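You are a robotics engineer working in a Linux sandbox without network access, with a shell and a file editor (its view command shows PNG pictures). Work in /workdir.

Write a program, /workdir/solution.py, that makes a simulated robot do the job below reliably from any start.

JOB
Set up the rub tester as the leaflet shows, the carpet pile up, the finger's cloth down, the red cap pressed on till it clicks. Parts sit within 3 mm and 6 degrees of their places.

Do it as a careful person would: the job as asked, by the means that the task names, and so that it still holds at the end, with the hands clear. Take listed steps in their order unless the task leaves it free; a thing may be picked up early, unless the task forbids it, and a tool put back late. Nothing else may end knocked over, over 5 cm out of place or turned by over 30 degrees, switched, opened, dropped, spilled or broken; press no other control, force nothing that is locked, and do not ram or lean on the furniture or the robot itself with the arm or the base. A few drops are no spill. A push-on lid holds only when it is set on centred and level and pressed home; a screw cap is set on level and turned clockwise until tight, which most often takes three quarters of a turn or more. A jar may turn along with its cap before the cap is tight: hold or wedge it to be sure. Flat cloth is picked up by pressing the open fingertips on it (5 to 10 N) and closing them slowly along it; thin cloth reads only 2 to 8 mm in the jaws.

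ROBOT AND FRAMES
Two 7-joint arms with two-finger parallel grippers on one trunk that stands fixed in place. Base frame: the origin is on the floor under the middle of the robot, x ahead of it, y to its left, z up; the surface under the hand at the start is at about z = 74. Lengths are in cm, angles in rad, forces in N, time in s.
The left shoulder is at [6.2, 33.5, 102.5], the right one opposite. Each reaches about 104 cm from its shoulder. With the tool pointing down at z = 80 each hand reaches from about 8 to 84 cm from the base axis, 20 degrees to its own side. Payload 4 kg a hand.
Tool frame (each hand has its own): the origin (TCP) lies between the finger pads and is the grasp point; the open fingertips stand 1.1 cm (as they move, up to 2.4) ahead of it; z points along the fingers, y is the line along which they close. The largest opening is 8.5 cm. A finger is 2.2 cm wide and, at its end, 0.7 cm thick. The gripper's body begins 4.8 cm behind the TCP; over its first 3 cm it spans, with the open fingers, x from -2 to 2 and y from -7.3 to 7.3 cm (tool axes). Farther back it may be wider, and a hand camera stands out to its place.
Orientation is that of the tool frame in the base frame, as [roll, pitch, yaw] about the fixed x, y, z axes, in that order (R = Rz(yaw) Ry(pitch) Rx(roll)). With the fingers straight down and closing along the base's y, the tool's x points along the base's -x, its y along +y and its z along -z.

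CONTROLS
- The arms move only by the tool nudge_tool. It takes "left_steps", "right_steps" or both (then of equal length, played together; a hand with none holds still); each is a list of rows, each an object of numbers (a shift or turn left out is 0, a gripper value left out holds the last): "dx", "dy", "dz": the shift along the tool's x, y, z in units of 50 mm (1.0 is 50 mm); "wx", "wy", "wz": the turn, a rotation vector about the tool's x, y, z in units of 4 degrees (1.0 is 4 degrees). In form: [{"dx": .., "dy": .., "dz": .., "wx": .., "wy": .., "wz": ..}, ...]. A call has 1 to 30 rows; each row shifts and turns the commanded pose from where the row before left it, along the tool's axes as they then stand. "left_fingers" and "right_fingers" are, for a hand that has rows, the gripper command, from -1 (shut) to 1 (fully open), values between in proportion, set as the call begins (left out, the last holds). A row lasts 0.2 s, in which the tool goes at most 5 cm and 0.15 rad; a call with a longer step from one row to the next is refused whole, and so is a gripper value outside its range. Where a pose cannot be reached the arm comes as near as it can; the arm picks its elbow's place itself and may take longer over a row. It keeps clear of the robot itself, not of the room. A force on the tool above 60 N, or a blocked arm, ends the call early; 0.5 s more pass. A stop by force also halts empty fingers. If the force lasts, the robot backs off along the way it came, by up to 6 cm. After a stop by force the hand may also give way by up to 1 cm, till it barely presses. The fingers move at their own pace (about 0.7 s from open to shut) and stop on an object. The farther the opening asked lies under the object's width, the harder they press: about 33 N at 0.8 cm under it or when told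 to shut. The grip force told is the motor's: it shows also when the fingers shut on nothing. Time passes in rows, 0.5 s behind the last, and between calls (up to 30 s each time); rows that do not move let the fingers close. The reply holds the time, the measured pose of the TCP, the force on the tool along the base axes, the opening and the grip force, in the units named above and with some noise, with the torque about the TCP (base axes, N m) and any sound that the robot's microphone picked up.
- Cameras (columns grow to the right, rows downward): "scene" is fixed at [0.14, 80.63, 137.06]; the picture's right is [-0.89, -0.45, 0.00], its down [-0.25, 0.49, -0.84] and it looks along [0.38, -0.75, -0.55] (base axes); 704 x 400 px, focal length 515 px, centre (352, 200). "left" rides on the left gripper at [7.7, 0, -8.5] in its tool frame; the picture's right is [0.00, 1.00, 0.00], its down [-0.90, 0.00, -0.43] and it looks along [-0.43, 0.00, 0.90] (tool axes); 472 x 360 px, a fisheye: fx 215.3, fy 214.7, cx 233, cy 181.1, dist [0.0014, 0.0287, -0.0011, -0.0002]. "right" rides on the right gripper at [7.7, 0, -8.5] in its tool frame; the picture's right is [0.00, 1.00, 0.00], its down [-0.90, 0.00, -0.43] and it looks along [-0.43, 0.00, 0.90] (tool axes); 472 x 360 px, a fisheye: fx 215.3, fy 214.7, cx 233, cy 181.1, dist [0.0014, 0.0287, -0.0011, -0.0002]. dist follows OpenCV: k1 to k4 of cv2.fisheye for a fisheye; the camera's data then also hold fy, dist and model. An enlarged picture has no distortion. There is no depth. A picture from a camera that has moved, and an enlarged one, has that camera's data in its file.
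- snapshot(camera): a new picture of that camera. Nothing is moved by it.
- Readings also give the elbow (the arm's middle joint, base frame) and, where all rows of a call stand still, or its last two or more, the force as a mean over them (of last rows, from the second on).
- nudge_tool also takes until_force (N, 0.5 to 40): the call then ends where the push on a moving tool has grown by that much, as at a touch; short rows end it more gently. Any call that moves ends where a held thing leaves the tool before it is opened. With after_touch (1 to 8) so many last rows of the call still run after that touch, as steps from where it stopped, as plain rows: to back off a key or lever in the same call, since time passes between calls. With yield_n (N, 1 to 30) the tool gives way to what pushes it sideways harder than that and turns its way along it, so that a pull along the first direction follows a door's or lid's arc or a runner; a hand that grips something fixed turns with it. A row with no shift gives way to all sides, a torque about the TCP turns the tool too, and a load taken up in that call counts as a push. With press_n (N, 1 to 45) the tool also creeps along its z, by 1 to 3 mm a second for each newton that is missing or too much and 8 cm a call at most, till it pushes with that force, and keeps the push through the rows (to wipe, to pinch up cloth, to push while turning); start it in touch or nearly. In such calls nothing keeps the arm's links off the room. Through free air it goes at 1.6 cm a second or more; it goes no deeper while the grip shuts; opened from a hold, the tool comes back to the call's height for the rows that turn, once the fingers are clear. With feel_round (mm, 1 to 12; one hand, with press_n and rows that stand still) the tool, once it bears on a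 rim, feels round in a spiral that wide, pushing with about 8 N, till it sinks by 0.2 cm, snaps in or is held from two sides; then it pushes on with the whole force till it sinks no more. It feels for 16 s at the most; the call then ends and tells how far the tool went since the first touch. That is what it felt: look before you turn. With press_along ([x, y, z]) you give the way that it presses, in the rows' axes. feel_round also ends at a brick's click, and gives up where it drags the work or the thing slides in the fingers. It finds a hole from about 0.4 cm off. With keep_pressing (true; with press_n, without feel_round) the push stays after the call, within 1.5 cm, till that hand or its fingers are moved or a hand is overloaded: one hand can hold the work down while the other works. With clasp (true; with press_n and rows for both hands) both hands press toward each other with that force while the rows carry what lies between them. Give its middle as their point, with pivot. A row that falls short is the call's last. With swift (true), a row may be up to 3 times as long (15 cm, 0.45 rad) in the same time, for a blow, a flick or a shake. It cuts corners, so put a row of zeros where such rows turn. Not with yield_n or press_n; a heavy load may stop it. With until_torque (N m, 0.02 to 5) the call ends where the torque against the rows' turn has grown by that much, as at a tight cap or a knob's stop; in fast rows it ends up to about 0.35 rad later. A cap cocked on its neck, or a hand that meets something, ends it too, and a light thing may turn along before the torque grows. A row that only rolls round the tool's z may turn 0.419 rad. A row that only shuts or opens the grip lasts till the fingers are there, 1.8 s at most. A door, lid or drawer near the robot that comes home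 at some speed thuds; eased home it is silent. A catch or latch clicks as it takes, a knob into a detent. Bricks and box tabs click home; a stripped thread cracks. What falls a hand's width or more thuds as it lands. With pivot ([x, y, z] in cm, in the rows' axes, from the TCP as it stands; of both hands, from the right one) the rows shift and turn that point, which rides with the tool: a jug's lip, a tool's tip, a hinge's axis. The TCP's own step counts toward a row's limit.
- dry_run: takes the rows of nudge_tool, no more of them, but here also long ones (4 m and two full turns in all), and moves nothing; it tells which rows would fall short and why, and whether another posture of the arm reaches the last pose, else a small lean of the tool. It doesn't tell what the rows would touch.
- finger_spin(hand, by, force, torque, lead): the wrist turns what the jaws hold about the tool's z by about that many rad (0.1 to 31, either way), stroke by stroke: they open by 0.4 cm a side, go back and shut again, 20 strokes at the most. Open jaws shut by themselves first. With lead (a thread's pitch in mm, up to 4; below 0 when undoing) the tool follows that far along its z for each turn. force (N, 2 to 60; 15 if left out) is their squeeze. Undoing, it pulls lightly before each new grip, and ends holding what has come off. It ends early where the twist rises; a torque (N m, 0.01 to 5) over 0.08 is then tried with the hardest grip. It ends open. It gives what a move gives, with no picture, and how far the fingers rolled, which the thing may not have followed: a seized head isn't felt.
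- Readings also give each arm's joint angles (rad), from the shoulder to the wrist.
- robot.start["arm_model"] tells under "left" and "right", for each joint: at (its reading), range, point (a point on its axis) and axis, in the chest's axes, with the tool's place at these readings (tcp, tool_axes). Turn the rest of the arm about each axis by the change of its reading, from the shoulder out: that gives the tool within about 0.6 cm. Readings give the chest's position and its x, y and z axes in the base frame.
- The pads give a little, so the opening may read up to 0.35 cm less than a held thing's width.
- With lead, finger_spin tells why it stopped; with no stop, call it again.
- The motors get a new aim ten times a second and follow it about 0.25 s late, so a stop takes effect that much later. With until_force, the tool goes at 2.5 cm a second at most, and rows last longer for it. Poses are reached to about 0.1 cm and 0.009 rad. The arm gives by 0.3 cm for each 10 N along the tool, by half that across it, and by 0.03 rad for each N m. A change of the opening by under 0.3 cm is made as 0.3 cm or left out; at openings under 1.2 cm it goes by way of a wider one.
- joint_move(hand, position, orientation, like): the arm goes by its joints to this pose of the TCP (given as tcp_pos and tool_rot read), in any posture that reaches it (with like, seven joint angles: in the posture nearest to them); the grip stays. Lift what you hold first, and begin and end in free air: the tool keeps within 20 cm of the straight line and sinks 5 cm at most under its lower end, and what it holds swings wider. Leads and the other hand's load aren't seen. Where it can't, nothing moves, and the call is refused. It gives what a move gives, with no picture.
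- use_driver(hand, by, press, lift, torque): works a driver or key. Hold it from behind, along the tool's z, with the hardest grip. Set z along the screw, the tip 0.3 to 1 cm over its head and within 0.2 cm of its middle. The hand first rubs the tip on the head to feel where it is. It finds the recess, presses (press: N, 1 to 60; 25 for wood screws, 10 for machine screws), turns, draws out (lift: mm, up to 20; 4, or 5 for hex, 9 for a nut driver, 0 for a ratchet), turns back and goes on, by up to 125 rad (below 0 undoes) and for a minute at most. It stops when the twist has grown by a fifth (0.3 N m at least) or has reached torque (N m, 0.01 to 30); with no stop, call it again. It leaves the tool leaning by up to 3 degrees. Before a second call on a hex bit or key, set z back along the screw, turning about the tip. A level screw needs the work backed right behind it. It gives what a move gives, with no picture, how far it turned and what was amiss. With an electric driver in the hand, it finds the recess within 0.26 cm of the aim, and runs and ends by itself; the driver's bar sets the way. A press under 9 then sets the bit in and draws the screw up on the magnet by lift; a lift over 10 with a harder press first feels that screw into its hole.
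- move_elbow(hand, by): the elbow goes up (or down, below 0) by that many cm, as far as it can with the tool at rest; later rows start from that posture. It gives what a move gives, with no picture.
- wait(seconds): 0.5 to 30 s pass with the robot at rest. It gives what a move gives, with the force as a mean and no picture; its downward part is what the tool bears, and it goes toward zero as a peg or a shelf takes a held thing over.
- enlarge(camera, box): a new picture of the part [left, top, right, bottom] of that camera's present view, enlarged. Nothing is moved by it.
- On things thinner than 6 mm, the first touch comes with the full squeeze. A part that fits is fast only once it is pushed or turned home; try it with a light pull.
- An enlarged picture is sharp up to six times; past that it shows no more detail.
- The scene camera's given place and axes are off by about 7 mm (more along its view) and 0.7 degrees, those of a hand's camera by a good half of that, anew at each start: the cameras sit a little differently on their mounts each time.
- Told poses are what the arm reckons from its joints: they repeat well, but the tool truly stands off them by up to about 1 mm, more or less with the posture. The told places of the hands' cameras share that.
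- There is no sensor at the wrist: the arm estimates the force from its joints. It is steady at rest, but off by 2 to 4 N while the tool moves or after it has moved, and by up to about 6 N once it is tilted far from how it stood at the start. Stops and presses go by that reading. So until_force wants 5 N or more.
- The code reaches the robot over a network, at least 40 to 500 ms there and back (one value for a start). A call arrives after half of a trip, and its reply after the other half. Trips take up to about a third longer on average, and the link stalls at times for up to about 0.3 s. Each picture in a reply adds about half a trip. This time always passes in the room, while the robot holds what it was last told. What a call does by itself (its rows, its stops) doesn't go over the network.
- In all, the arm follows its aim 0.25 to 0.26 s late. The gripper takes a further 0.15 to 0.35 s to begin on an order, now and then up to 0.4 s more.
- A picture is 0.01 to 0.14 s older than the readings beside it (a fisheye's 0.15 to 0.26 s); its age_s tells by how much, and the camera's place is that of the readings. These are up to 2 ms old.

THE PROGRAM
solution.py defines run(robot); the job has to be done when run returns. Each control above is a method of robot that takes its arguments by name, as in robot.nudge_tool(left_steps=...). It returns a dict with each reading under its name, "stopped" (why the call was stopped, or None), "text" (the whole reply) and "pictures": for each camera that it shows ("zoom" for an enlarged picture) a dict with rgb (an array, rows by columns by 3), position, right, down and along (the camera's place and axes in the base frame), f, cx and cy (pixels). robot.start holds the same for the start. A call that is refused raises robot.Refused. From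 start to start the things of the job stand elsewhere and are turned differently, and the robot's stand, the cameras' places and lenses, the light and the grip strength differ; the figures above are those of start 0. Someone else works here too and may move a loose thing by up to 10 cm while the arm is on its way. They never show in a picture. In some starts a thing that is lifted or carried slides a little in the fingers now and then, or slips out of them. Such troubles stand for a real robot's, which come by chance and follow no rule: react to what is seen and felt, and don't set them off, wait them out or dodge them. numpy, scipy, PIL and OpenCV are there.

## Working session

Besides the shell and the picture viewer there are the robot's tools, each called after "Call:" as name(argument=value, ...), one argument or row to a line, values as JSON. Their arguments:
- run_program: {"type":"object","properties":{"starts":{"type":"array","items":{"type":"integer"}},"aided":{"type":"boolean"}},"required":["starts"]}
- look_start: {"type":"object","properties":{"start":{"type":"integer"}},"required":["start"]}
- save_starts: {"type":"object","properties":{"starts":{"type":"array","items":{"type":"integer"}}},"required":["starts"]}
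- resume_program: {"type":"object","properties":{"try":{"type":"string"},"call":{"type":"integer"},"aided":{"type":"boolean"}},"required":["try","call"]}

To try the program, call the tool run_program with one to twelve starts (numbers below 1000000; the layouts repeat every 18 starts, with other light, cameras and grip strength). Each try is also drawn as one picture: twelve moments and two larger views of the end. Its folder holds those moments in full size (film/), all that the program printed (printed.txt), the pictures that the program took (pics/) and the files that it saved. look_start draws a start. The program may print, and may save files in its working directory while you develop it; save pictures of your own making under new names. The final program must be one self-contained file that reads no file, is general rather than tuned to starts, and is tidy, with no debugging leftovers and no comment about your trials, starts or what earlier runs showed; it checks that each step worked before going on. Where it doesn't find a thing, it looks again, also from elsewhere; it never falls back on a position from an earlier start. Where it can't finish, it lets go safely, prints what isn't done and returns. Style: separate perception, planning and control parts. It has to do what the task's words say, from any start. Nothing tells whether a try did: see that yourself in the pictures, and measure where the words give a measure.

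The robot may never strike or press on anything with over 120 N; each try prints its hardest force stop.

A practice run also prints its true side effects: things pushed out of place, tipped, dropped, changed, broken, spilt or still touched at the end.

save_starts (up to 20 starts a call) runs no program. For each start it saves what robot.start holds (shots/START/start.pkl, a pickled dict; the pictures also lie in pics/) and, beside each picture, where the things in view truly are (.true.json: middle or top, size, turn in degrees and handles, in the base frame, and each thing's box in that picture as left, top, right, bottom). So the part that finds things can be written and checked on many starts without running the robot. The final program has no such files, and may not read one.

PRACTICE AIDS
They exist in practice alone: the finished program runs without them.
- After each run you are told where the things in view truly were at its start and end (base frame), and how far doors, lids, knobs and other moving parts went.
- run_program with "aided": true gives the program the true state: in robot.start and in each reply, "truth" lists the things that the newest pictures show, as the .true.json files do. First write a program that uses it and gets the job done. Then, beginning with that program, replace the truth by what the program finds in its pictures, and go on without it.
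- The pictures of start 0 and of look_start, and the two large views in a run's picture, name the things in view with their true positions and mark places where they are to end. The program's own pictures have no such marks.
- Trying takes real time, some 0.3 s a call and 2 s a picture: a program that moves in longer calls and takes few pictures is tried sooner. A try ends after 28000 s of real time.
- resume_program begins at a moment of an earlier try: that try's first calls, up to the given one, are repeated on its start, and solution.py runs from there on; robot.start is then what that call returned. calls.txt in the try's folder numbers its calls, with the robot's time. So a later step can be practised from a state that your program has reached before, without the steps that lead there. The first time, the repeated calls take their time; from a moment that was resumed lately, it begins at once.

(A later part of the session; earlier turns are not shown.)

```bash
cd /workdir && for d in runs/013_*; do echo == $d; grep -v found $d/notes.txt | cut -c1-190; done; sed -i 's/01\[12\]_/01[123]_/' dev/drops.py; python3 dev/drops.py carpet frame block
```

```text
== runs/013_start20
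#30 calibrated 0.15 0.97 [63.47 27.03 74.02] -90.02 [7.94 -0.04 -8.75]
#30 no flip carpet
#30 no flip block
#32 cpu 18.32
== runs/013_start29
#29 calibrated 0.10 0.95 [68.47 26.95 73.96] -90.00 [7.75 -0.08 -8.52]
#29 flip carpet [1.40 0.00 2.18] [0.02 -0.87 -0.50] [0.02 -0.84 -0.54]
#34 feel False
#36 grip 5.00
#42 heldflip carpet
#44 put False [0.011 -0.005 -0.027]
#55 views carpet
#55 flip block [2.64 0.00 2.32] [-0.66 -0.57 -0.50] [0.64 0.55 -0.54]
#60 feel False
#62 grip 2.81
#63 TEXT stopped in row 4 (left hand): the held thing left the tool; the commanded pose is now the measured one
#63 SETBACK block stopped in row 4 (left hand): the held thing left the tool; the commanded pose is now the measured one [50.33 27.65 87.34]
#81 flip block [2.64 0.00 2.32] [-0.63 -0.59 -0.50] [0.62 0.57 -0.54]
#86 feel False
#88 grip 2.81
#92 heldflip block
#94 put False [-0.15 -0.06 -0.02]
#106 views block
#108 cpu 20.14
== runs/013_start31
#31 calibrated 0.89 0.95 [58.52 31.96 73.95] -90.00 [8.16 -0.11 -9.31]
#31 flip carpet [1.40 0.00 2.18] [0.39 0.77 -0.50] [0.38 0.75 -0.54]
#36 feel False
#38 grip 5.00
#43 heldflip carpet
#45 put False [0.07 0.03 -0.05]
#49 TEXT left hand out of reach, approached as far as the arm can: row 6 (row 6: joint 6 at its end (1 is at the shoulder); short by 0.1 cm and 0.087 rad)
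#59 views carpet
#59 no flip block
#61 cpu 15.65
```

View /workdir/pics/a.png

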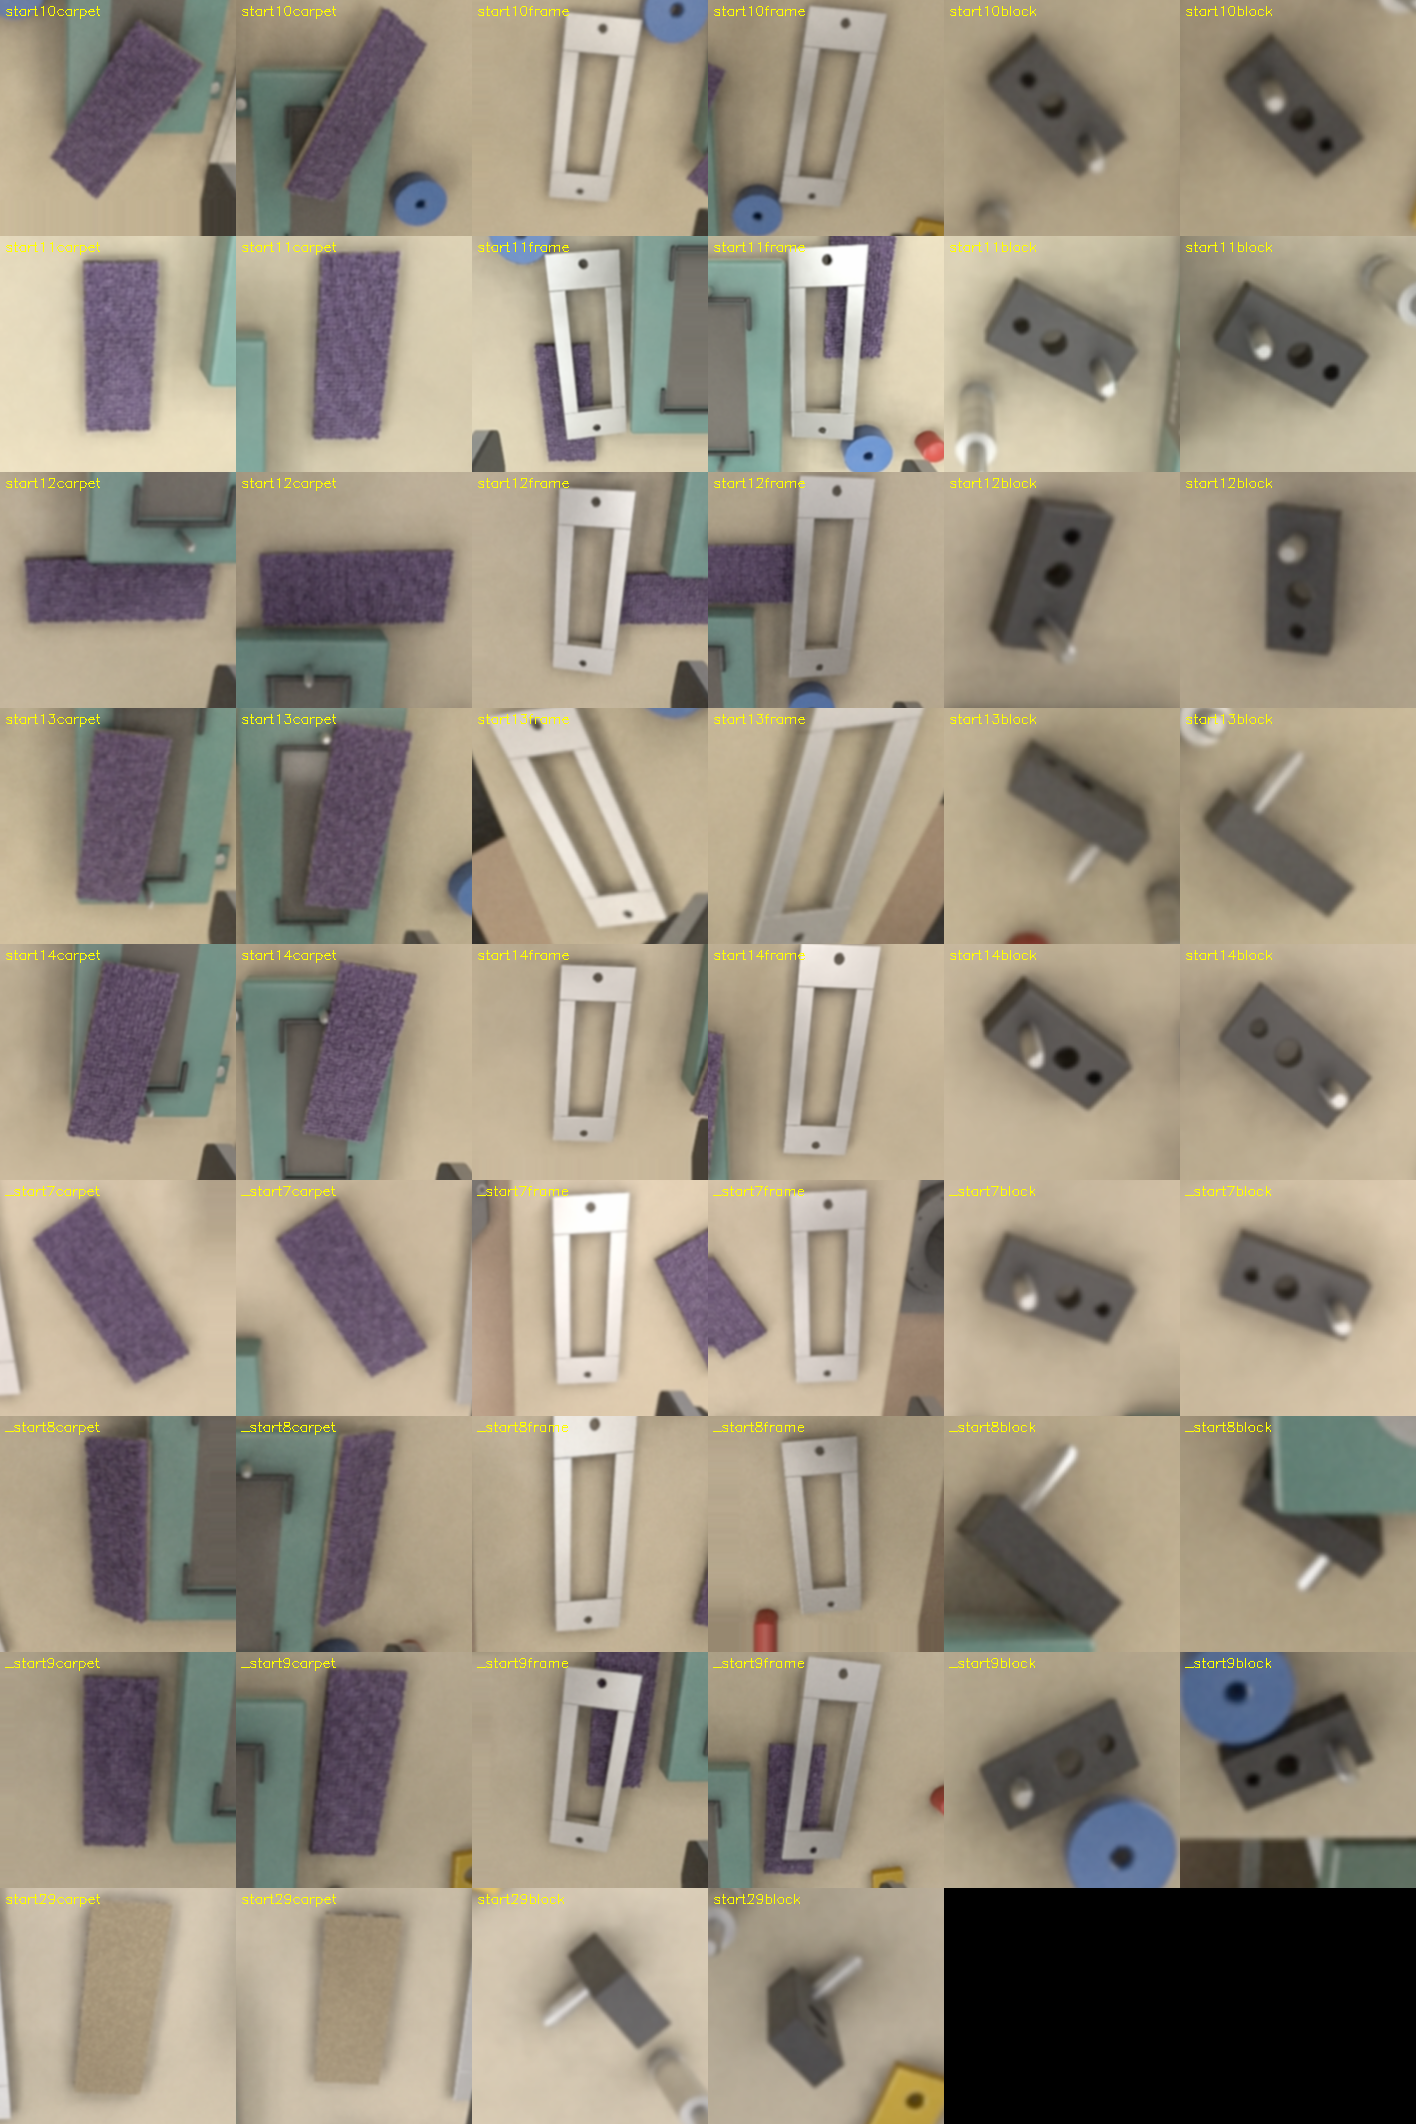

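```bash
cd /workdir && wc -l src/*.py dev/*.py && cat src/a_geometry.py src/b_models.py
```

```text
  200 src/a_geometry.py
  110 src/b_models.py
  380 src/c_perception.py
  192 src/d_planning.py
  314 src/e_control.py
   59 dev/base.py
   28 dev/colours.py
   16 dev/crop.py
   25 dev/drops.py
   39 dev/h_dropdata.py
   25 dev/h_flip.py
   60 dev/lib.py
   11 dev/mont.py
   47 dev/shapefit.py
   11 dev/show.py
   21 dev/t1.py
   53 dev/t2.py
   23 dev/t3.py
   23 dev/t4.py
   30 dev/tri.py
   34 dev/viz.py
   61 dev/wrap.py
 1762 total
"""Sets up the rub tester: carpet, frame, crank block, arm, cap, finger, weight.

Lengths are in cm, angles in rad, and poses are 4 x 4 matrices. The file has five
parts: geometry, models, perception, planning and control.
"""
import itertools
from dataclasses import dataclass, replace
from functools import cached_property, lru_cache

import cv2
import numpy as np
from scipy.spatial.transform import Rotation

# ======================================================================================
# Geometry
# ======================================================================================

X, Y, Z = np.eye(3)


def pose(place=(0, 0, 0), turn=(0, 0, 0)):
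    """The pose at a place, turned by a rotation vector."""
    out = np.eye(4)
    out[:3, :3] = Rotation.from_rotvec(turn).as_matrix()
    out[:3, 3] = place
    return out


def inverse(frame):
    return np.linalg.inv(frame)


def apply(frame, points):
    return np.asarray(points) @ frame[:3, :3].T + frame[:3, 3]


def shifted(frame, by):
    return pose(by) @ frame


def turn_of(frame):
    return Rotation.from_matrix(frame[:3, :3]).as_rotvec()


def yaw_of(frame):
    return np.arctan2(frame[1, 0], frame[0, 0])


def tilt_between(frame, other):
    return np.arccos(np.clip(frame[:3, 2] @ other[:3, 2], -1, 1))


def unit(vectors):
    return vectors / (np.linalg.norm(vectors, axis=-1, keepdims=True) + 1e-12)


def span(low, high, step):
    """The middles of equal pieces, each about a step long."""
    count = max(1, round((high - low) / step))
    return low + (np.arange(count) + 0.5) * (high - low) / count


def around(count):
    angles = span(0, 2 * np.pi, 2 * np.pi / count)
    return np.stack([np.cos(angles), np.sin(angles), np.zeros(count)], axis=1)


class Shape:
    """Convex solids, with samples of the edges that a camera can see on them.

    A solid is an array of planes (normal, offset). An edge sample is a point, a tangent,
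    the normals of the two faces that meet there, and the radius by which they are
    rounded. A mark (a hole's rim, a painted patch) has only one face.
    """

    def __init__(self, step=0.25, round=False):
        self.step, self.round = step, round
        self.solids = []
        self.edges = np.zeros((0, 4, 3))
        self.radii = np.zeros(0)

    def _add(self, points, tangent, face, other, radius):
        rows = np.stack(np.broadcast_arrays(points, tangent, face, other), axis=1)
        self.edges = np.concatenate([self.edges, rows])
        self.radii = np.concatenate([self.radii, np.full(len(rows), radius)])
        return self

    def _ring(self, radius):
        return around(max(12, int(2 * np.pi * radius / self.step)))

    def box(self, xs, ys, zs, rounding=0.0, frame=np.eye(4)):
        ends = np.sort([xs, ys, zs], axis=1).astype(float)
        inner, axes = ends + [rounding, -rounding], frame[:3, :3].T
        normals = np.concatenate([-axes, axes])
        offsets = np.r_[-ends[:, 0], ends[:, 1]] + normals @ frame[:3, 3]
        self.solids.append(np.c_[normals, offsets])
        for along, a, b in ((0, 1, 2), (1, 2, 0), (2, 0, 1)):
            for i, j in itertools.product((0, 1), (0, 1)):
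                points = (span(*inner[along], self.step)[:, None] * axes[along]
                          + inner[a, i] * axes[a] + inner[b, j] * axes[b] + frame[:3, 3])
                self._add(points, axes[along], (2 * i - 1) * axes[a], (2 * j - 1) * axes[b],
                          rounding)
        return self

    def cylinder(self, x, radius, zs, rounding=0.0, rims=(0, 1)):
        normals = np.concatenate([around(16), [-Z, Z]])
        self.solids.append(np.c_[normals, np.r_[radius + normals[:16, 0] * x, -zs[0], zs[1]]])
        axis = x * X + span(zs[0] + rounding, zs[1] - rounding, self.step)[:, None] * Z
        for i, j in itertools.product((-1, 1), (-1, 1)):
            self._add(axis, Z, i * X, j * Y, radius)
        out = self._ring(radius)
        for end in rims:
            face = (2 * end - 1) * Z
            points = x * X + zs[end] * Z + (radius - rounding) * out - rounding * face
            self._add(points, np.cross(Z, out), face, out, rounding)
        return self

    def pin(self, x, radius, zs, tip, taper):
        """An upright pin that narrows over its last stretch to a flat tip."""
        self.cylinder(x, radius, (zs[0], zs[1] - taper), rims=())
        self.solids[-1][-1, 3] = zs[1]
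        return self.circle(x, tip, zs[1])

    def circle(self, x, radius, z, face=Z):
        out = self._ring(radius)
        return self._add(x * X + z * Z + radius * out, np.cross(Z, out), face, 0 * Z, 0.0)

    def line(self, start, end, face=Z):
        start, way = np.array(start, float), np.subtract(end, start)
        length = np.linalg.norm(way)
        points = start + span(0, length, self.step)[:, None] * unit(way)
        return self._add(points, unit(way), face, 0 * Z, 0.0)

    def rectangle(self, xs, half, z, face=Z):
        corners = [(xs[0], -half, z), (xs[1], -half, z), (xs[1], half, z), (xs[0], half, z)]
        for start, end in zip(corners, corners[1:] + corners[:1]):
            self.line(start, end, face)
        return self

    def outline(self, eyes, every=1):
        """Where each edge sample shows from each eye, its tangent, and whether it does."""
        points, tangents, faces, others = self.edges[::every].transpose(1, 0, 2)
        sight = eyes[..., None, :] - points
        front, other_front = (sight * faces).sum(-1) > 0, (sight * others).sum(-1) > 0
        side = unit(np.cross(tangents, sight))
        side *= np.sign((side * (faces + others)).sum(-1, keepdims=True))
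        return points + side * self.radii[::every, None], tangents, front != other_front

    def skin(self):
        """Points on the surface, along all edges."""
        points, _, faces, others = self.edges.transpose(1, 0, 2)
        return points + unit(faces + others) * self.radii[:, None]

    def corners(self):
        """The corners of the box around the shape."""
        skin = self.skin()
        return np.array(list(itertools.product(*zip(skin.min(axis=0), skin.max(axis=0)))))


@dataclass
class Body:
    """A shape at a pose."""
    shape: Shape
    frame: np.ndarray

    def hides(self, points, eye, margin):
        """Which points this body, grown by a margin, hides from the eye."""
        back = inverse(self.frame)
        points, eye = apply(back, points), apply(back, eye)
        hidden = np.zeros(len(points), bool)
        for planes in self.shape.solids:
            height = points @ planes[:, :3].T - planes[:, 3] - margin
            rise = (eye - points) @ planes[:, :3].T + 1e-12
            crossing = -height / rise
            enter = np.where(rise < 0, crossing, 0).max(axis=1, initial=0)
            leave = np.where(rise > 0, crossing, 1).min(axis=1, initial=1)
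            hidden |= enter < leave
        return hidden

    def distance(self, points):
        """A lower bound of each point's distance from the body; negative inside it."""
        points = apply(inverse(self.frame), points)
        return np.min([(points @ planes[:, :3].T - planes[:, 3]).max(axis=1)
                       for planes in self.shape.solids], axis=0)

    def skin(self):
        return apply(self.frame, self.shape.skin())

    def middle(self):
        return apply(self.frame, self.shape.corners().mean(axis=0))

    def offset(self, other):
        """How far any corner lies from its like on the other body."""
        corners = self.shape.corners() * ([0, 0, 1] if self.shape.round else 1)
        ways = apply(self.frame, corners) - apply(other.frame, corners)
        return np.linalg.norm(ways, axis=1).max()

    def gap(self, other):
        return min(self.distance(other.skin()).min(), other.distance(self.skin()).min())


# ======================================================================================
# Models: the tester, its parts and the gripper
# ======================================================================================
# The tester's frame lies on the bench under the spindle, with x toward the carpet's bed.
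# A part's frame lies in the middle of its underside, with x along its length.

BED_X, BED_Z, POST_X = 20.5, 3.0, 9.0
CRANK_PIN, SMALL_HOLE, BIG_HOLE = -2.0, -10.3, 9.9


def tester_shape():
    shape = Shape(step=0.4)
    shape.box((-5, 30), (-5.5, 5.5), (0, BED_Z), rounding=0.3)
    shape.box((-5, 5), (-5.5, 5.5), (BED_Z - 0.6, 5), rounding=0.3)
    shape.step = 0.2
    shape.circle(0, 2.3, 5.02)
    shape.pin(0, 0.5, (5, 6.4), tip=0.35, taper=0.3)
    shape.pin(1.6, 0.3, (5, 6.2), tip=0.2, taper=0.3)
    shape.cylinder(POST_X, 0.9, (BED_Z, 6.6), rounding=0.05, rims=(1,))
    shape.pin(POST_X, 0.4, (6.6, 8.8), tip=0.25, taper=0.4)
    for end in (-1, 1):
        shape.pin(BED_X + end * 7.5, 0.3, (BED_Z, 5.8), tip=0.15, taper=0.4)
        shape.line((BED_X - 4.4, end * 2.5, BED_Z), (BED_X + 4.4, end * 2.5, BED_Z))
        fence = (BED_Z, BED_Z + 0.5)
        shape.box(BED_X + end * np.array([6.6, 7.0]), (-2.6, 2.6), fence, rounding=0.13)
        for side in (-1, 1):
            shape.box(BED_X + end * np.array([4.5, 7.0]), (side * 2.6, side * 3.0), fence,
                      rounding=0.13)
    return shape


def plate(length, width, height, holes=(), window=None):
    """A flat part as it shows, which is a little smaller for its bevelled edges."""
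    ends = np.array([-1, 1])
    shape = Shape().box(ends * (length / 2 - 0.03), ends * (width / 2 - 0.03), (0, height))
    for z, face in ((0, -Z), (height, Z)):
        for x, radius in holes:
            shape.circle(x, radius, z, face)
        if window:
            shape.rectangle(*window, z, face)
    return shape


def leaflet_shape():
    """The room behind the tester in which the leaflet leans."""
    slope = pose((0, 6.5, 0), -0.63 * X)
    shape = Shape(step=1.0)
    for top in range(3, 34, 3):
        shape.box((-10, 42), (0, 1), (top - 3, top), frame=slope)
    return shape


@dataclass(frozen=True)
class Part:
    name: str
    shape: Shape
    seat: tuple     # x and z of its underside on the tester
    entry: float    # how far over its seat it first meets a fence, pin or hole
    width: float    # between the jaws
    hold: float     # the height at which the pads take it
    likes: int      # how many turns about its upright axis look alike
    carrier: str    # the thing that decides where exactly it sits


TESTER, LEAFLET = tester_shape(), leaflet_shape()
CARPET = Part("carpet", plate(13.0, 5.0, 0.3).box((-6.45, 6.45), (-2.45, 2.45), (0.3, 0.8)),
              seat=(BED_X, BED_Z), entry=0.5, width=5.0, hold=0.5, likes=2, carrier="tester")
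FRAME = Part("frame", plate(16.8, 5.8, 0.9, [(-7.5, 0.38), (7.5, 0.38)], ((-5.6, 5.6), 1.6)),
             seat=(BED_X, 4.0), entry=1.8, width=5.8, hold=0.5, likes=2, carrier="tester")
BLOCK = Part("block", plate(6.0, 2.8, 1.6, [(0.4, 0.58), (2.0, 0.38)])
             .pin(CRANK_PIN, 0.4, (1.6, 4.2), tip=0.25, taper=0.4),
             seat=(-0.4, 5.0), entry=1.4, width=2.8, hold=0.7, likes=1, carrier="tester")
ARM = Part("arm", plate(23.4, 3.0, 1.0, [(SMALL_HOLE, 0.48), (BIG_HOLE, 0.88)], ((0.3, 5.9), 0.48)),
           seat=(7.9, 6.6), entry=2.6, width=3.0, hold=0.5, likes=1, carrier="block")
CAP = Part("cap", Shape(0.15, round=True).cylinder(0, 1.2, (0, 2.3), rounding=0.04)
           .circle(0, 0.5, 0, -Z),
           seat=(-2.4, 7.6), entry=1.6, width=2.4, hold=1.1, likes=24, carrier="arm")
FINGER = Part("finger", Shape(0.15, round=True).cylinder(0, 0.8, (0, 5.2), rims=(0,))
              .circle(0, 0.8, 5.2).pin(0, 0.4, (5.2, 7.6), tip=0.25, taper=0.4),
              seat=(17.8, 4.0), entry=3.6, width=1.6, hold=4.4, likes=24, carrier="arm")
WEIGHT = Part("weight", Shape(round=True).cylinder(0, 2.3, (0, 2.2), rounding=0.05)
              .circle(0, 0.58, 2.2).circle(0, 0.58, 0, -Z),
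              seat=(17.8, 9.2), entry=2.4, width=4.6, hold=0.8, likes=24, carrier="finger")
PARTS = CARPET, FRAME, BLOCK, ARM, CAP, FINGER, WEIGHT


def fingertip(opening):
    """How far the fingertips stand ahead of the TCP; they swing on links."""
    return np.sqrt(5.74 ** 2 - (opening / 2 - 0.544) ** 2) - 3.28


@lru_cache(maxsize=None)
def gripper_shape(opening):
    """The gripper and its camera in the tool frame, without the camera's lens."""
    shape, half, tip = Shape(step=0.4), opening / 2, fingertip(opening)
    for side in (-1, 1):
        shape.box((-1.1, 1.1), (side * half, side * (half + 0.8)), (tip - 3.8, tip))
        shape.box((-1.1, 1.1), (side * half, side * (half + 1.5)), (tip - 3.8, tip - 1.2))
        shape.box((-1.4, 1.4), (side * half, side * (half + 2.4)), (tip - 5.0, tip - 3.5))
        for start, end, wide in (((half + 2.55, tip - 5.1), (6.2, -7.5), 1.4),
                                 ((half + 0.8, tip - 4.2), (1.3, -7.7), 2.0)):
            way = np.subtract(end, start) * [side, 1]
            link = pose((0, side * start[0], start[1]), np.arctan2(way[1], way[0]) * X)
            shape.box((-wide, wide), (-0.6, np.hypot(*way) + 0.6), (-0.65, 0.65), frame=link)
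    return shape.box((-3.8, 3.8), (-4.3, 4.3), (-16, -6.3))



CAMERA = Shape(step=1.0).box((3.8, 10.5), (-2.4, 2.4), (-14, -7.3))
```

```bash
cd /workdir && cat src/c_perception.py
```

```text
# ======================================================================================
# Perception
# ======================================================================================

# Tests on log(red / green), log(blue / green) and log(green), each less the bench's own.
COLOURS = dict(
    tester=lambda red, blue, light: (red < -0.2) & (blue > 0) & (blue < 0.4),
    carpet=lambda red, blue, light: (red > -0.05) & (blue > 0.3) & (light < -0.4),
    frame=lambda red, blue, light: (abs(red) < 0.16) & (blue > 0.08) & (light > -0.7),
    block=lambda red, blue, light: (abs(red) < 0.2) & (abs(blue) < 0.3) & (light < -0.75),
    arm=lambda red, blue, light: blue < -0.5,
    cap=lambda red, blue, light: red > 0.45,
    finger=lambda red, blue, light: (abs(red) < 0.16) & (blue > 0.08) & (light > -0.7),
    weight=lambda red, blue, light: (red < -0.15) & (blue > 0.42))


class Lens:
    """Maps points in a camera's frame to pixels."""

    def __init__(self, data):
        self.focal = np.array([data["f"], data.get("fy", data["f"])])
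        self.centre = np.array([data["cx"], data["cy"]])
        self.fisheye = data["dist"] if data.get("model") == "fisheye" else None
        self.size = np.array(data["rgb"].shape[1::-1])

    def pixels(self, points):
        flat, depth = points[..., :2], points[..., 2:]
        if self.fisheye is None:
            return self.centre + self.focal * flat / np.maximum(depth, 1e-3)
        reach = np.linalg.norm(flat, axis=-1, keepdims=True) + 1e-9
        angle = np.arctan2(reach, depth)
        bent = angle * np.polyval(np.r_[self.fisheye[::-1], 1], angle ** 2)
        return self.centre + self.focal * flat * bent / reach

    def holds(self, pixels):
        inside = ((pixels > 4) & (pixels < self.size - 4)).all(axis=-1)
        if self.fisheye is not None:
            inside &= np.linalg.norm(pixels - self.centre, axis=-1) < 0.47 * self.size[0]
        return inside


class Camera:
    """A hand's camera: its wide lens, its mount on the tool, and how it sees the bench."""

    def __init__(self, data, tool):
        axes = np.stack([data["right"], data["down"], data["along"]], axis=1)
        self.mount = inverse(tool) @ pose(data["position"], Rotation.from_matrix(axes).as_rotvec())
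        self.lens = Lens(data)
        self.bench_tint = None

    def boxes(self, tool, points, longest=250):
        """The boxes of the wide view that have to be enlarged to show these points."""
        pixels = self.lens.pixels(apply(inverse(tool @ self.mount), points))
        pixels = pixels[self.lens.holds(pixels)]
        if not len(pixels):
            return []
        low, high = pixels.min(axis=0), pixels.max(axis=0)
        counts = np.ceil((high - low + 1) / longest)
        half = max(40, ((high - low) / counts).max() / 2 + 8)
        middles = itertools.product(*(span(a, b + 1, (b + 1 - a) / n)
                                      for a, b, n in zip(low, high, counts)))
        middles = [np.clip(middle, half, self.lens.size - half) for middle in middles]
        return [[int(edge) for edge in np.r_[middle - half, middle + half]] for middle in middles]


def sample(image, pixels):
    """The image's values at pixels, which have at least two leading dimensions."""
    grid = (pixels - 0.5).astype(np.float32).reshape(len(pixels), -1, 2)
    values = cv2.remap(image, grid, None, cv2.INTER_LINEAR, borderMode=cv2.BORDER_REPLICATE)
    return values.reshape(pixels.shape[:-1] + image.shape[2:])


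class Picture:
    """A picture from a hand's camera, with the tool's pose and opening when it was taken."""

    def __init__(self, data, camera, tool, opening):
        self.camera, self.tool, self.lens = camera, tool, Lens(data)
        self.gripper = Body(gripper_shape(round(max(opening, 0), 1)), tool)
        self.levels = cv2.GaussianBlur(data["rgb"].astype(np.float32) + 15, (0, 0), 0.8)

    @property
    def frame(self):
        return self.tool @ self.camera.mount

    def pixels(self, points):
        return self.lens.pixels(apply(inverse(self.frame), points))

    def shows(self, points, others=()):
        """Which points lie in the picture, behind neither the gripper nor other bodies."""
        seen = self.lens.holds(self.pixels(points))
        for body in (self.gripper, *others):
            seen[seen] = ~body.hides(points[seen], self.frame[:3, 3], margin=0.08)
        return seen

    def scale_at(self, point):
        """Pixels to the cm at a point."""
        return self.lens.focal[0] / np.linalg.norm(point - self.frame[:3, 3])

    @cached_property
    def tints(self):
        red, green, blue = np.log(cv2.GaussianBlur(self.levels, (0, 0), 1.0) - 9).transpose(2, 0, 1)
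        return np.dstack([red - green, blue - green, green])

    @cached_property
    def colours(self):
        """The tints less the bench's, whose brightness is taken from this picture."""
        colours = self.tints - self.camera.bench_tint
        bench = (np.abs(colours) < [0.04, 0.06, 0.6]).all(axis=-1)
        if bench.mean() > 0.1:
            colours[..., 2] -= np.median(colours[..., 2][bench])
        return colours

    def coloured(self, name, points):
        """Which points show in the colour of the named thing."""
        if not len(points):
            return np.zeros(0, bool)
        return COLOURS[name](*sample(self.colours, self.pixels(points)[:, None])[:, 0].T)

    @cached_property
    def edge_field(self):
        """Edges as vectors at twice the angle of their normal, of a length up to 1."""
        levels = cv2.GaussianBlur(self.levels, (0, 0), 0.8)
        mean = levels.mean(axis=2, keepdims=True)
        dx, dy = (cv2.Sobel(levels, -1, *order) / (8 * mean) for order in ((1, 0), (0, 1)))
        doubled = np.dstack([(dx * dx - dy * dy).sum(axis=2), (2 * dx * dy).sum(axis=2)])
        return doubled / (np.linalg.norm(doubled, axis=2, keepdims=True) + 0.04 ** 2)


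# ---- fitting a shape's edges to pictures ----------------------------------------------

@dataclass
class Matches:
    """Edge samples of a shape, and the picture's edges that were found beside them."""
    picture: Picture
    points: np.ndarray
    normals: np.ndarray
    found: np.ndarray
    strength: np.ndarray

    def misses(self, mount, frame):
        """How many pixels each sample lies off its edge, with the shape at this pose."""
        points = apply(inverse(self.picture.tool @ mount) @ frame, self.points)
        return ((self.picture.lens.pixels(points) - self.found) * self.normals).sum(axis=1)


def match_edges(picture, mount, body, others, reach):
    """Looks across each visible edge of the body for the best step in colour."""
    eye = (picture.tool @ mount)[:3, 3]
    points, tangents, keep = body.shape.outline(apply(inverse(body.frame), eye))
    world = apply(body.frame, points[keep])
    keep[keep] = picture.shows(world, others) & ~body.hides(world, eye, margin=-0.06)
    points, tangents = points[keep], tangents[keep]
    seen_as = inverse(picture.tool @ mount) @ body.frame
    pixels = picture.lens.pixels(apply(seen_as, points))
    if not len(points):
        return Matches(picture, points, pixels, pixels, np.zeros(0))
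    along = unit(picture.lens.pixels(apply(seen_as, points + 0.02 * tangents)) - pixels)
    normals = along[:, ::-1] * [-1, 1]
    offsets = np.arange(-reach - 1, reach + 1.25, 0.5)
    grid = (pixels[:, None, None] + offsets[:, None, None] * normals[:, None, None]
            + np.linspace(-3, 3, 5)[:, None] * along[:, None, None])
    profile = sample(picture.levels, grid).mean(axis=2)
    step = np.linalg.norm(profile[:, 2:] - profile[:, :-2], axis=-1)
    before, middle, after, offsets = step[:, :-2], step[:, 1:-1], step[:, 2:], offsets[2:-2]
    peaks = np.where((middle >= before) & (middle > after), middle, 0)
    best = np.argmax(np.sqrt(peaks) * np.exp(-(offsets / reach) ** 2), axis=1)
    each = np.arange(len(best))
    before, middle, after, peak = (a[each, best] for a in (before, middle, after, peaks))
    fine = np.clip(0.25 * (after - before) / (2 * middle - before - after + 1e-9), -0.5, 0.5)
    found = pixels + (offsets[best] + fine)[:, None] * normals
    contrast = peak / profile[each, best + 2].mean(axis=1)
    return Matches(picture, points, normals, found, np.clip((contrast - 0.015) / 0.04, 0, 1))


def fit(shape, pictures, frames, spread, others=(), reach=8):
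    """Fits parameters so that the shape's edges fall on those in the pictures.

    frames(parameters) gives the camera's mount and the shape's pose. The parameters start
    at 0 and are expected within their spread. Returns the two frames, and the share of the
    visible edges that the pictures bear out.
    """
    spread = np.asarray(spread, float)
    values, identity = np.zeros(len(spread)), np.eye(len(spread))

    def misses(trial):
        both = frames(trial * spread)
        return np.concatenate([m.misses(*both) for m in matches])

    for window in np.maximum(3, np.round(reach * 0.7 ** np.arange(6))):
        mount, frame = frames(values * spread)
        matches = [match_edges(p, mount, Body(shape, frame), others, window) for p in pictures]
        strength = np.concatenate([m.strength for m in matches])
        if len(strength) < 15:
            return mount, frame, 0.0
        miss = misses(values)
        slopes = np.stack([(misses(values + 1e-3 * e) - miss) / 1e-3 if s else 0 * miss
                           for e, s in zip(identity, spread)], axis=1)
        change = np.zeros(len(values))
        for scale in window * np.array([1.0, 0.7, 0.5, 0.4, 0.4]):
            weights = 0.3 * strength / (1 + ((miss + slopes @ change) / scale) ** 2) ** 2
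            change = -np.linalg.solve((slopes.T * weights) @ slopes + identity,
                                      (slopes.T * weights) @ miss + values)
        values = values + change
    return *frames(values * spread), float(np.mean(strength * (np.abs(misses(values)) < 2)))


def moved(frame, change, pivot):
    """The frame, shifted and turned by six numbers in the axes of the pivot."""
    return pivot @ pose(change[:3], change[3:]) @ inverse(pivot) @ frame


def refine(body, pictures, spread, others=(), pivot=None, reach=8):
    """The body at the nearby pose that fits the pictures best, and the support for it."""
    mount = pictures[0].camera.mount
    pivot = pose(body.middle()) if pivot is None else pivot
    _, frame, support = fit(body.shape, pictures, lambda v: (mount, moved(body.frame, v, pivot)),
                            spread, others, reach)
    return Body(body.shape, frame), support


def score_poses(shape, frames, pictures, slack):
    """How well the shape's edges, at each of many poses, lie within slack of the pictures'."""
    total, count = np.zeros(len(frames)), np.zeros(len(frames))
    turns, places = frames[:, :3, :3], frames[:, None, :3, 3]
    typical = Body(shape, frames[len(frames) // 2])
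    for picture in pictures:
        if not picture.lens.holds(picture.pixels(typical.skin())).any():
            continue
        blur = max(1.0, 0.6 * slack * picture.scale_at(typical.middle()))
        edges = cv2.GaussianBlur(picture.edge_field, (0, 0), blur) * max(1.0, blur / 1.5)
        eyes = ((picture.frame[:3, 3] - places) @ turns)[:, 0]
        points, tangents, shows = shape.outline(eyes, every=1 + len(shape.radii) // 200)
        points = points @ turns.transpose(0, 2, 1) + places
        pixels = picture.pixels(points)
        along = picture.pixels(points + 0.02 * tangents @ turns.transpose(0, 2, 1)) - pixels
        u, v = unit(along).transpose(2, 0, 1)
        there = sample(edges, pixels)
        agreement = np.clip(there[..., 0] * (v * v - u * u) - there[..., 1] * 2 * u * v, -0.3, 1)
        shows &= picture.lens.holds(pixels)
        total += (agreement * shows).sum(axis=1)
        count += shows.sum(axis=1)
    return total / (count + 0.3 * count.max() + 1)


def lattice(frame, pivot, *ranges):
    """The frame at all combinations of three shifts and three turns about the pivot."""
    changes = np.array(list(itertools.product(*ranges)), float)
    steps = np.tile(np.eye(4), (len(changes), 1, 1))
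    steps[:, :3, :3] = Rotation.from_rotvec(changes[:, 3:]).as_matrix()
    steps[:, :3, 3] = changes[:, :3]
    return pivot @ steps @ inverse(pivot) @ frame


def within(limit, step):
    count = int(np.ceil(limit / step))
    return step * np.arange(-count, count + 1)


def best_poses(shape, frames, pictures, slack, count):
    """The few best of many poses, each unlike those before it."""
    scores = score_poses(shape, frames, pictures, slack)
    probes = frames[:, :3] @ np.c_[shape.corners(), np.ones(8)].T
    best = []
    while len(best) < count and scores.max() > 0.05:
        index = np.argmax(scores)
        best.append(Body(shape, frames[index]))
        scores[np.abs(probes - probes[index]).max(axis=(1, 2)) < 2.2 * slack] = 0
    return best


def track(body, pictures, pivot, limits, spread, others=()):
    """Finds a body that may have moved, within limits on the six motions about the pivot."""
    size = np.linalg.norm(body.shape.corners(), axis=1).max()
    steps = [0.2] * 3 + [min(0.1, 0.3 / size)] * 3
    frames = lattice(body.frame, pivot, *map(within, limits, steps))
    guesses = [body] + best_poses(body.shape, frames, pictures, 0.15, 3)
    fits = [refine(guess, pictures, spread, others, pivot) for guess in guesses]
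    return max(fits, key=lambda pair: pair[1] - 0.03 * pair[0].offset(body))


def colour_share(name, body, pictures, others=()):
    """The share of the body's faces, in so far as they show, that has the right colour."""
    points, _, faces, sides = body.shape.edges[::3].transpose(1, 0, 2)
    rims = np.linalg.norm(sides, axis=1) > 0
    points = apply(body.frame, (points - 0.25 * (faces + sides))[rims])
    hits = np.concatenate([p.coloured(name, points[p.shows(points, others)]) for p in pictures])
    return float(hits.sum() / (len(hits) + 1))


# ---- finding things on the bench ------------------------------------------------------

def bench_grid(xs, ys, z, step):
    grid = np.meshgrid(span(*xs, step), span(*ys, step), [z], indexing="ij")
    return np.stack(grid, axis=-1)[:, :, 0]


def learn_bench_tint(pictures, points):
    tints = [sample(p.tints, p.pixels(points[p.shows(points)])[:, None])[:, 0]
             for p in pictures if p.shows(points).any()]
    pictures[0].camera.bench_tint = np.median(np.concatenate(tints), axis=0)


def blobs(name, pictures, grid, others=()):
    """The patches of a thing's colour on a level grid: middle, sides and yaw of each."""
    points = grid.reshape(-1, 3)
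    votes = np.zeros(len(points))
    for picture in pictures:
        seen = np.flatnonzero(picture.lens.holds(picture.pixels(points)))
        hit = np.concatenate([picture.coloured(name, points[part])
                              for part in np.array_split(seen, 1 + len(seen) // 30000)])
        votes[seen[hit][picture.shows(points[seen[hit]], others)]] += 1
    mask = cv2.morphologyEx((votes > 0).reshape(grid.shape[:2]).astype(np.uint8),
                            cv2.MORPH_CLOSE, np.ones((3, 3)))
    count, labels = cv2.connectedComponents(mask)
    for label in range(1, count):
        cells = grid[labels == label]
        if len(cells) >= 6:
            middle, sides, angle = cv2.minAreaRect(cells[:, :2].astype(np.float32))
            yaw = np.radians(angle) + (np.pi / 2 if sides[1] > sides[0] else 0)
            yield np.array(middle), np.sort(sides)[::-1], yaw


def candidates(shape, rest, blob, z):
    """Poses on the bench, in a given rest, at which the shape might make this blob."""
    middle, sides, yaw = blob
    length, width, height = np.ptp(apply(rest, shape.corners()), axis=0)
    if not (0.4 * length < sides[0] < length + height + 4 and sides[1] < width + height + 4):
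        return None
    step = 0.25 + length / 60
    along, across = np.abs(sides - [length, width]) / 2 + 0.6
    if shape.round and abs(rest[2, 2]) > 0.9:
        turns = [0]
    elif length > 10:
        turns = np.r_[within(0.08, 0.03), np.pi + within(0.08, 0.03)]
    else:
        turns = span(0, 2 * np.pi, 0.15)
    pivot = pose((*middle, z), yaw * Z)
    return lattice(pivot @ rest, pivot, within(along, step), within(across, step), [0], [0], [0],
                   turns)


def find(name, shape, rests, pictures, grid, z, others=()):
    """The likeliest pose of a thing that rests on the bench, and the support for it."""
    guesses = []
    for blob in blobs(name, pictures, grid, others):
        for rest in rests:
            frames = candidates(shape, rest, blob, z)
            if frames is not None:
                guesses += best_poses(shape, frames, pictures, 0.35, 3)
    best = None, 0.0
    if guesses:
        scores = [score_poses(shape, guess.frame[None], pictures, 0.35)[0] for guess in guesses]
        for index in np.argsort(scores)[::-1][:5]:
            body, support = refine(guesses[index], pictures, (0.5, 0.5, 0.1, 0, 0, 0.1), others)
            if support > best[1] and colour_share(name, body, pictures, others) > 0.15:
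                best = body, support
    return best



# ---- how a camera sits on its hand ----------------------------------------------------

def fit_mount(tester, pictures, lift):
    """Corrects the camera's mount, and the tester's pose, from views of the tester."""
    camera, pivot = pictures[0].camera, pose(tester.middle())
    mount = camera.mount

    def frames(values):
        return mount @ pose(values[:3], values[3:6]), moved(tester.frame, values[6:], pivot)

    spread = [0.3] * 3 + [0.006] * 3 + [1, 1, lift, 0, 0, 0.03]
    camera.mount, frame, support = fit(TESTER, pictures, frames, spread)
    return Body(TESTER, frame), support


def shift_mount(camera, tool, tester, by):
    """Shifts the camera, as held at this pose of the tool, along with the tester it saw."""
    camera.mount = inverse(tool) @ shifted(tool @ camera.mount, by)
    return Body(TESTER, shifted(tester.frame, by))
```

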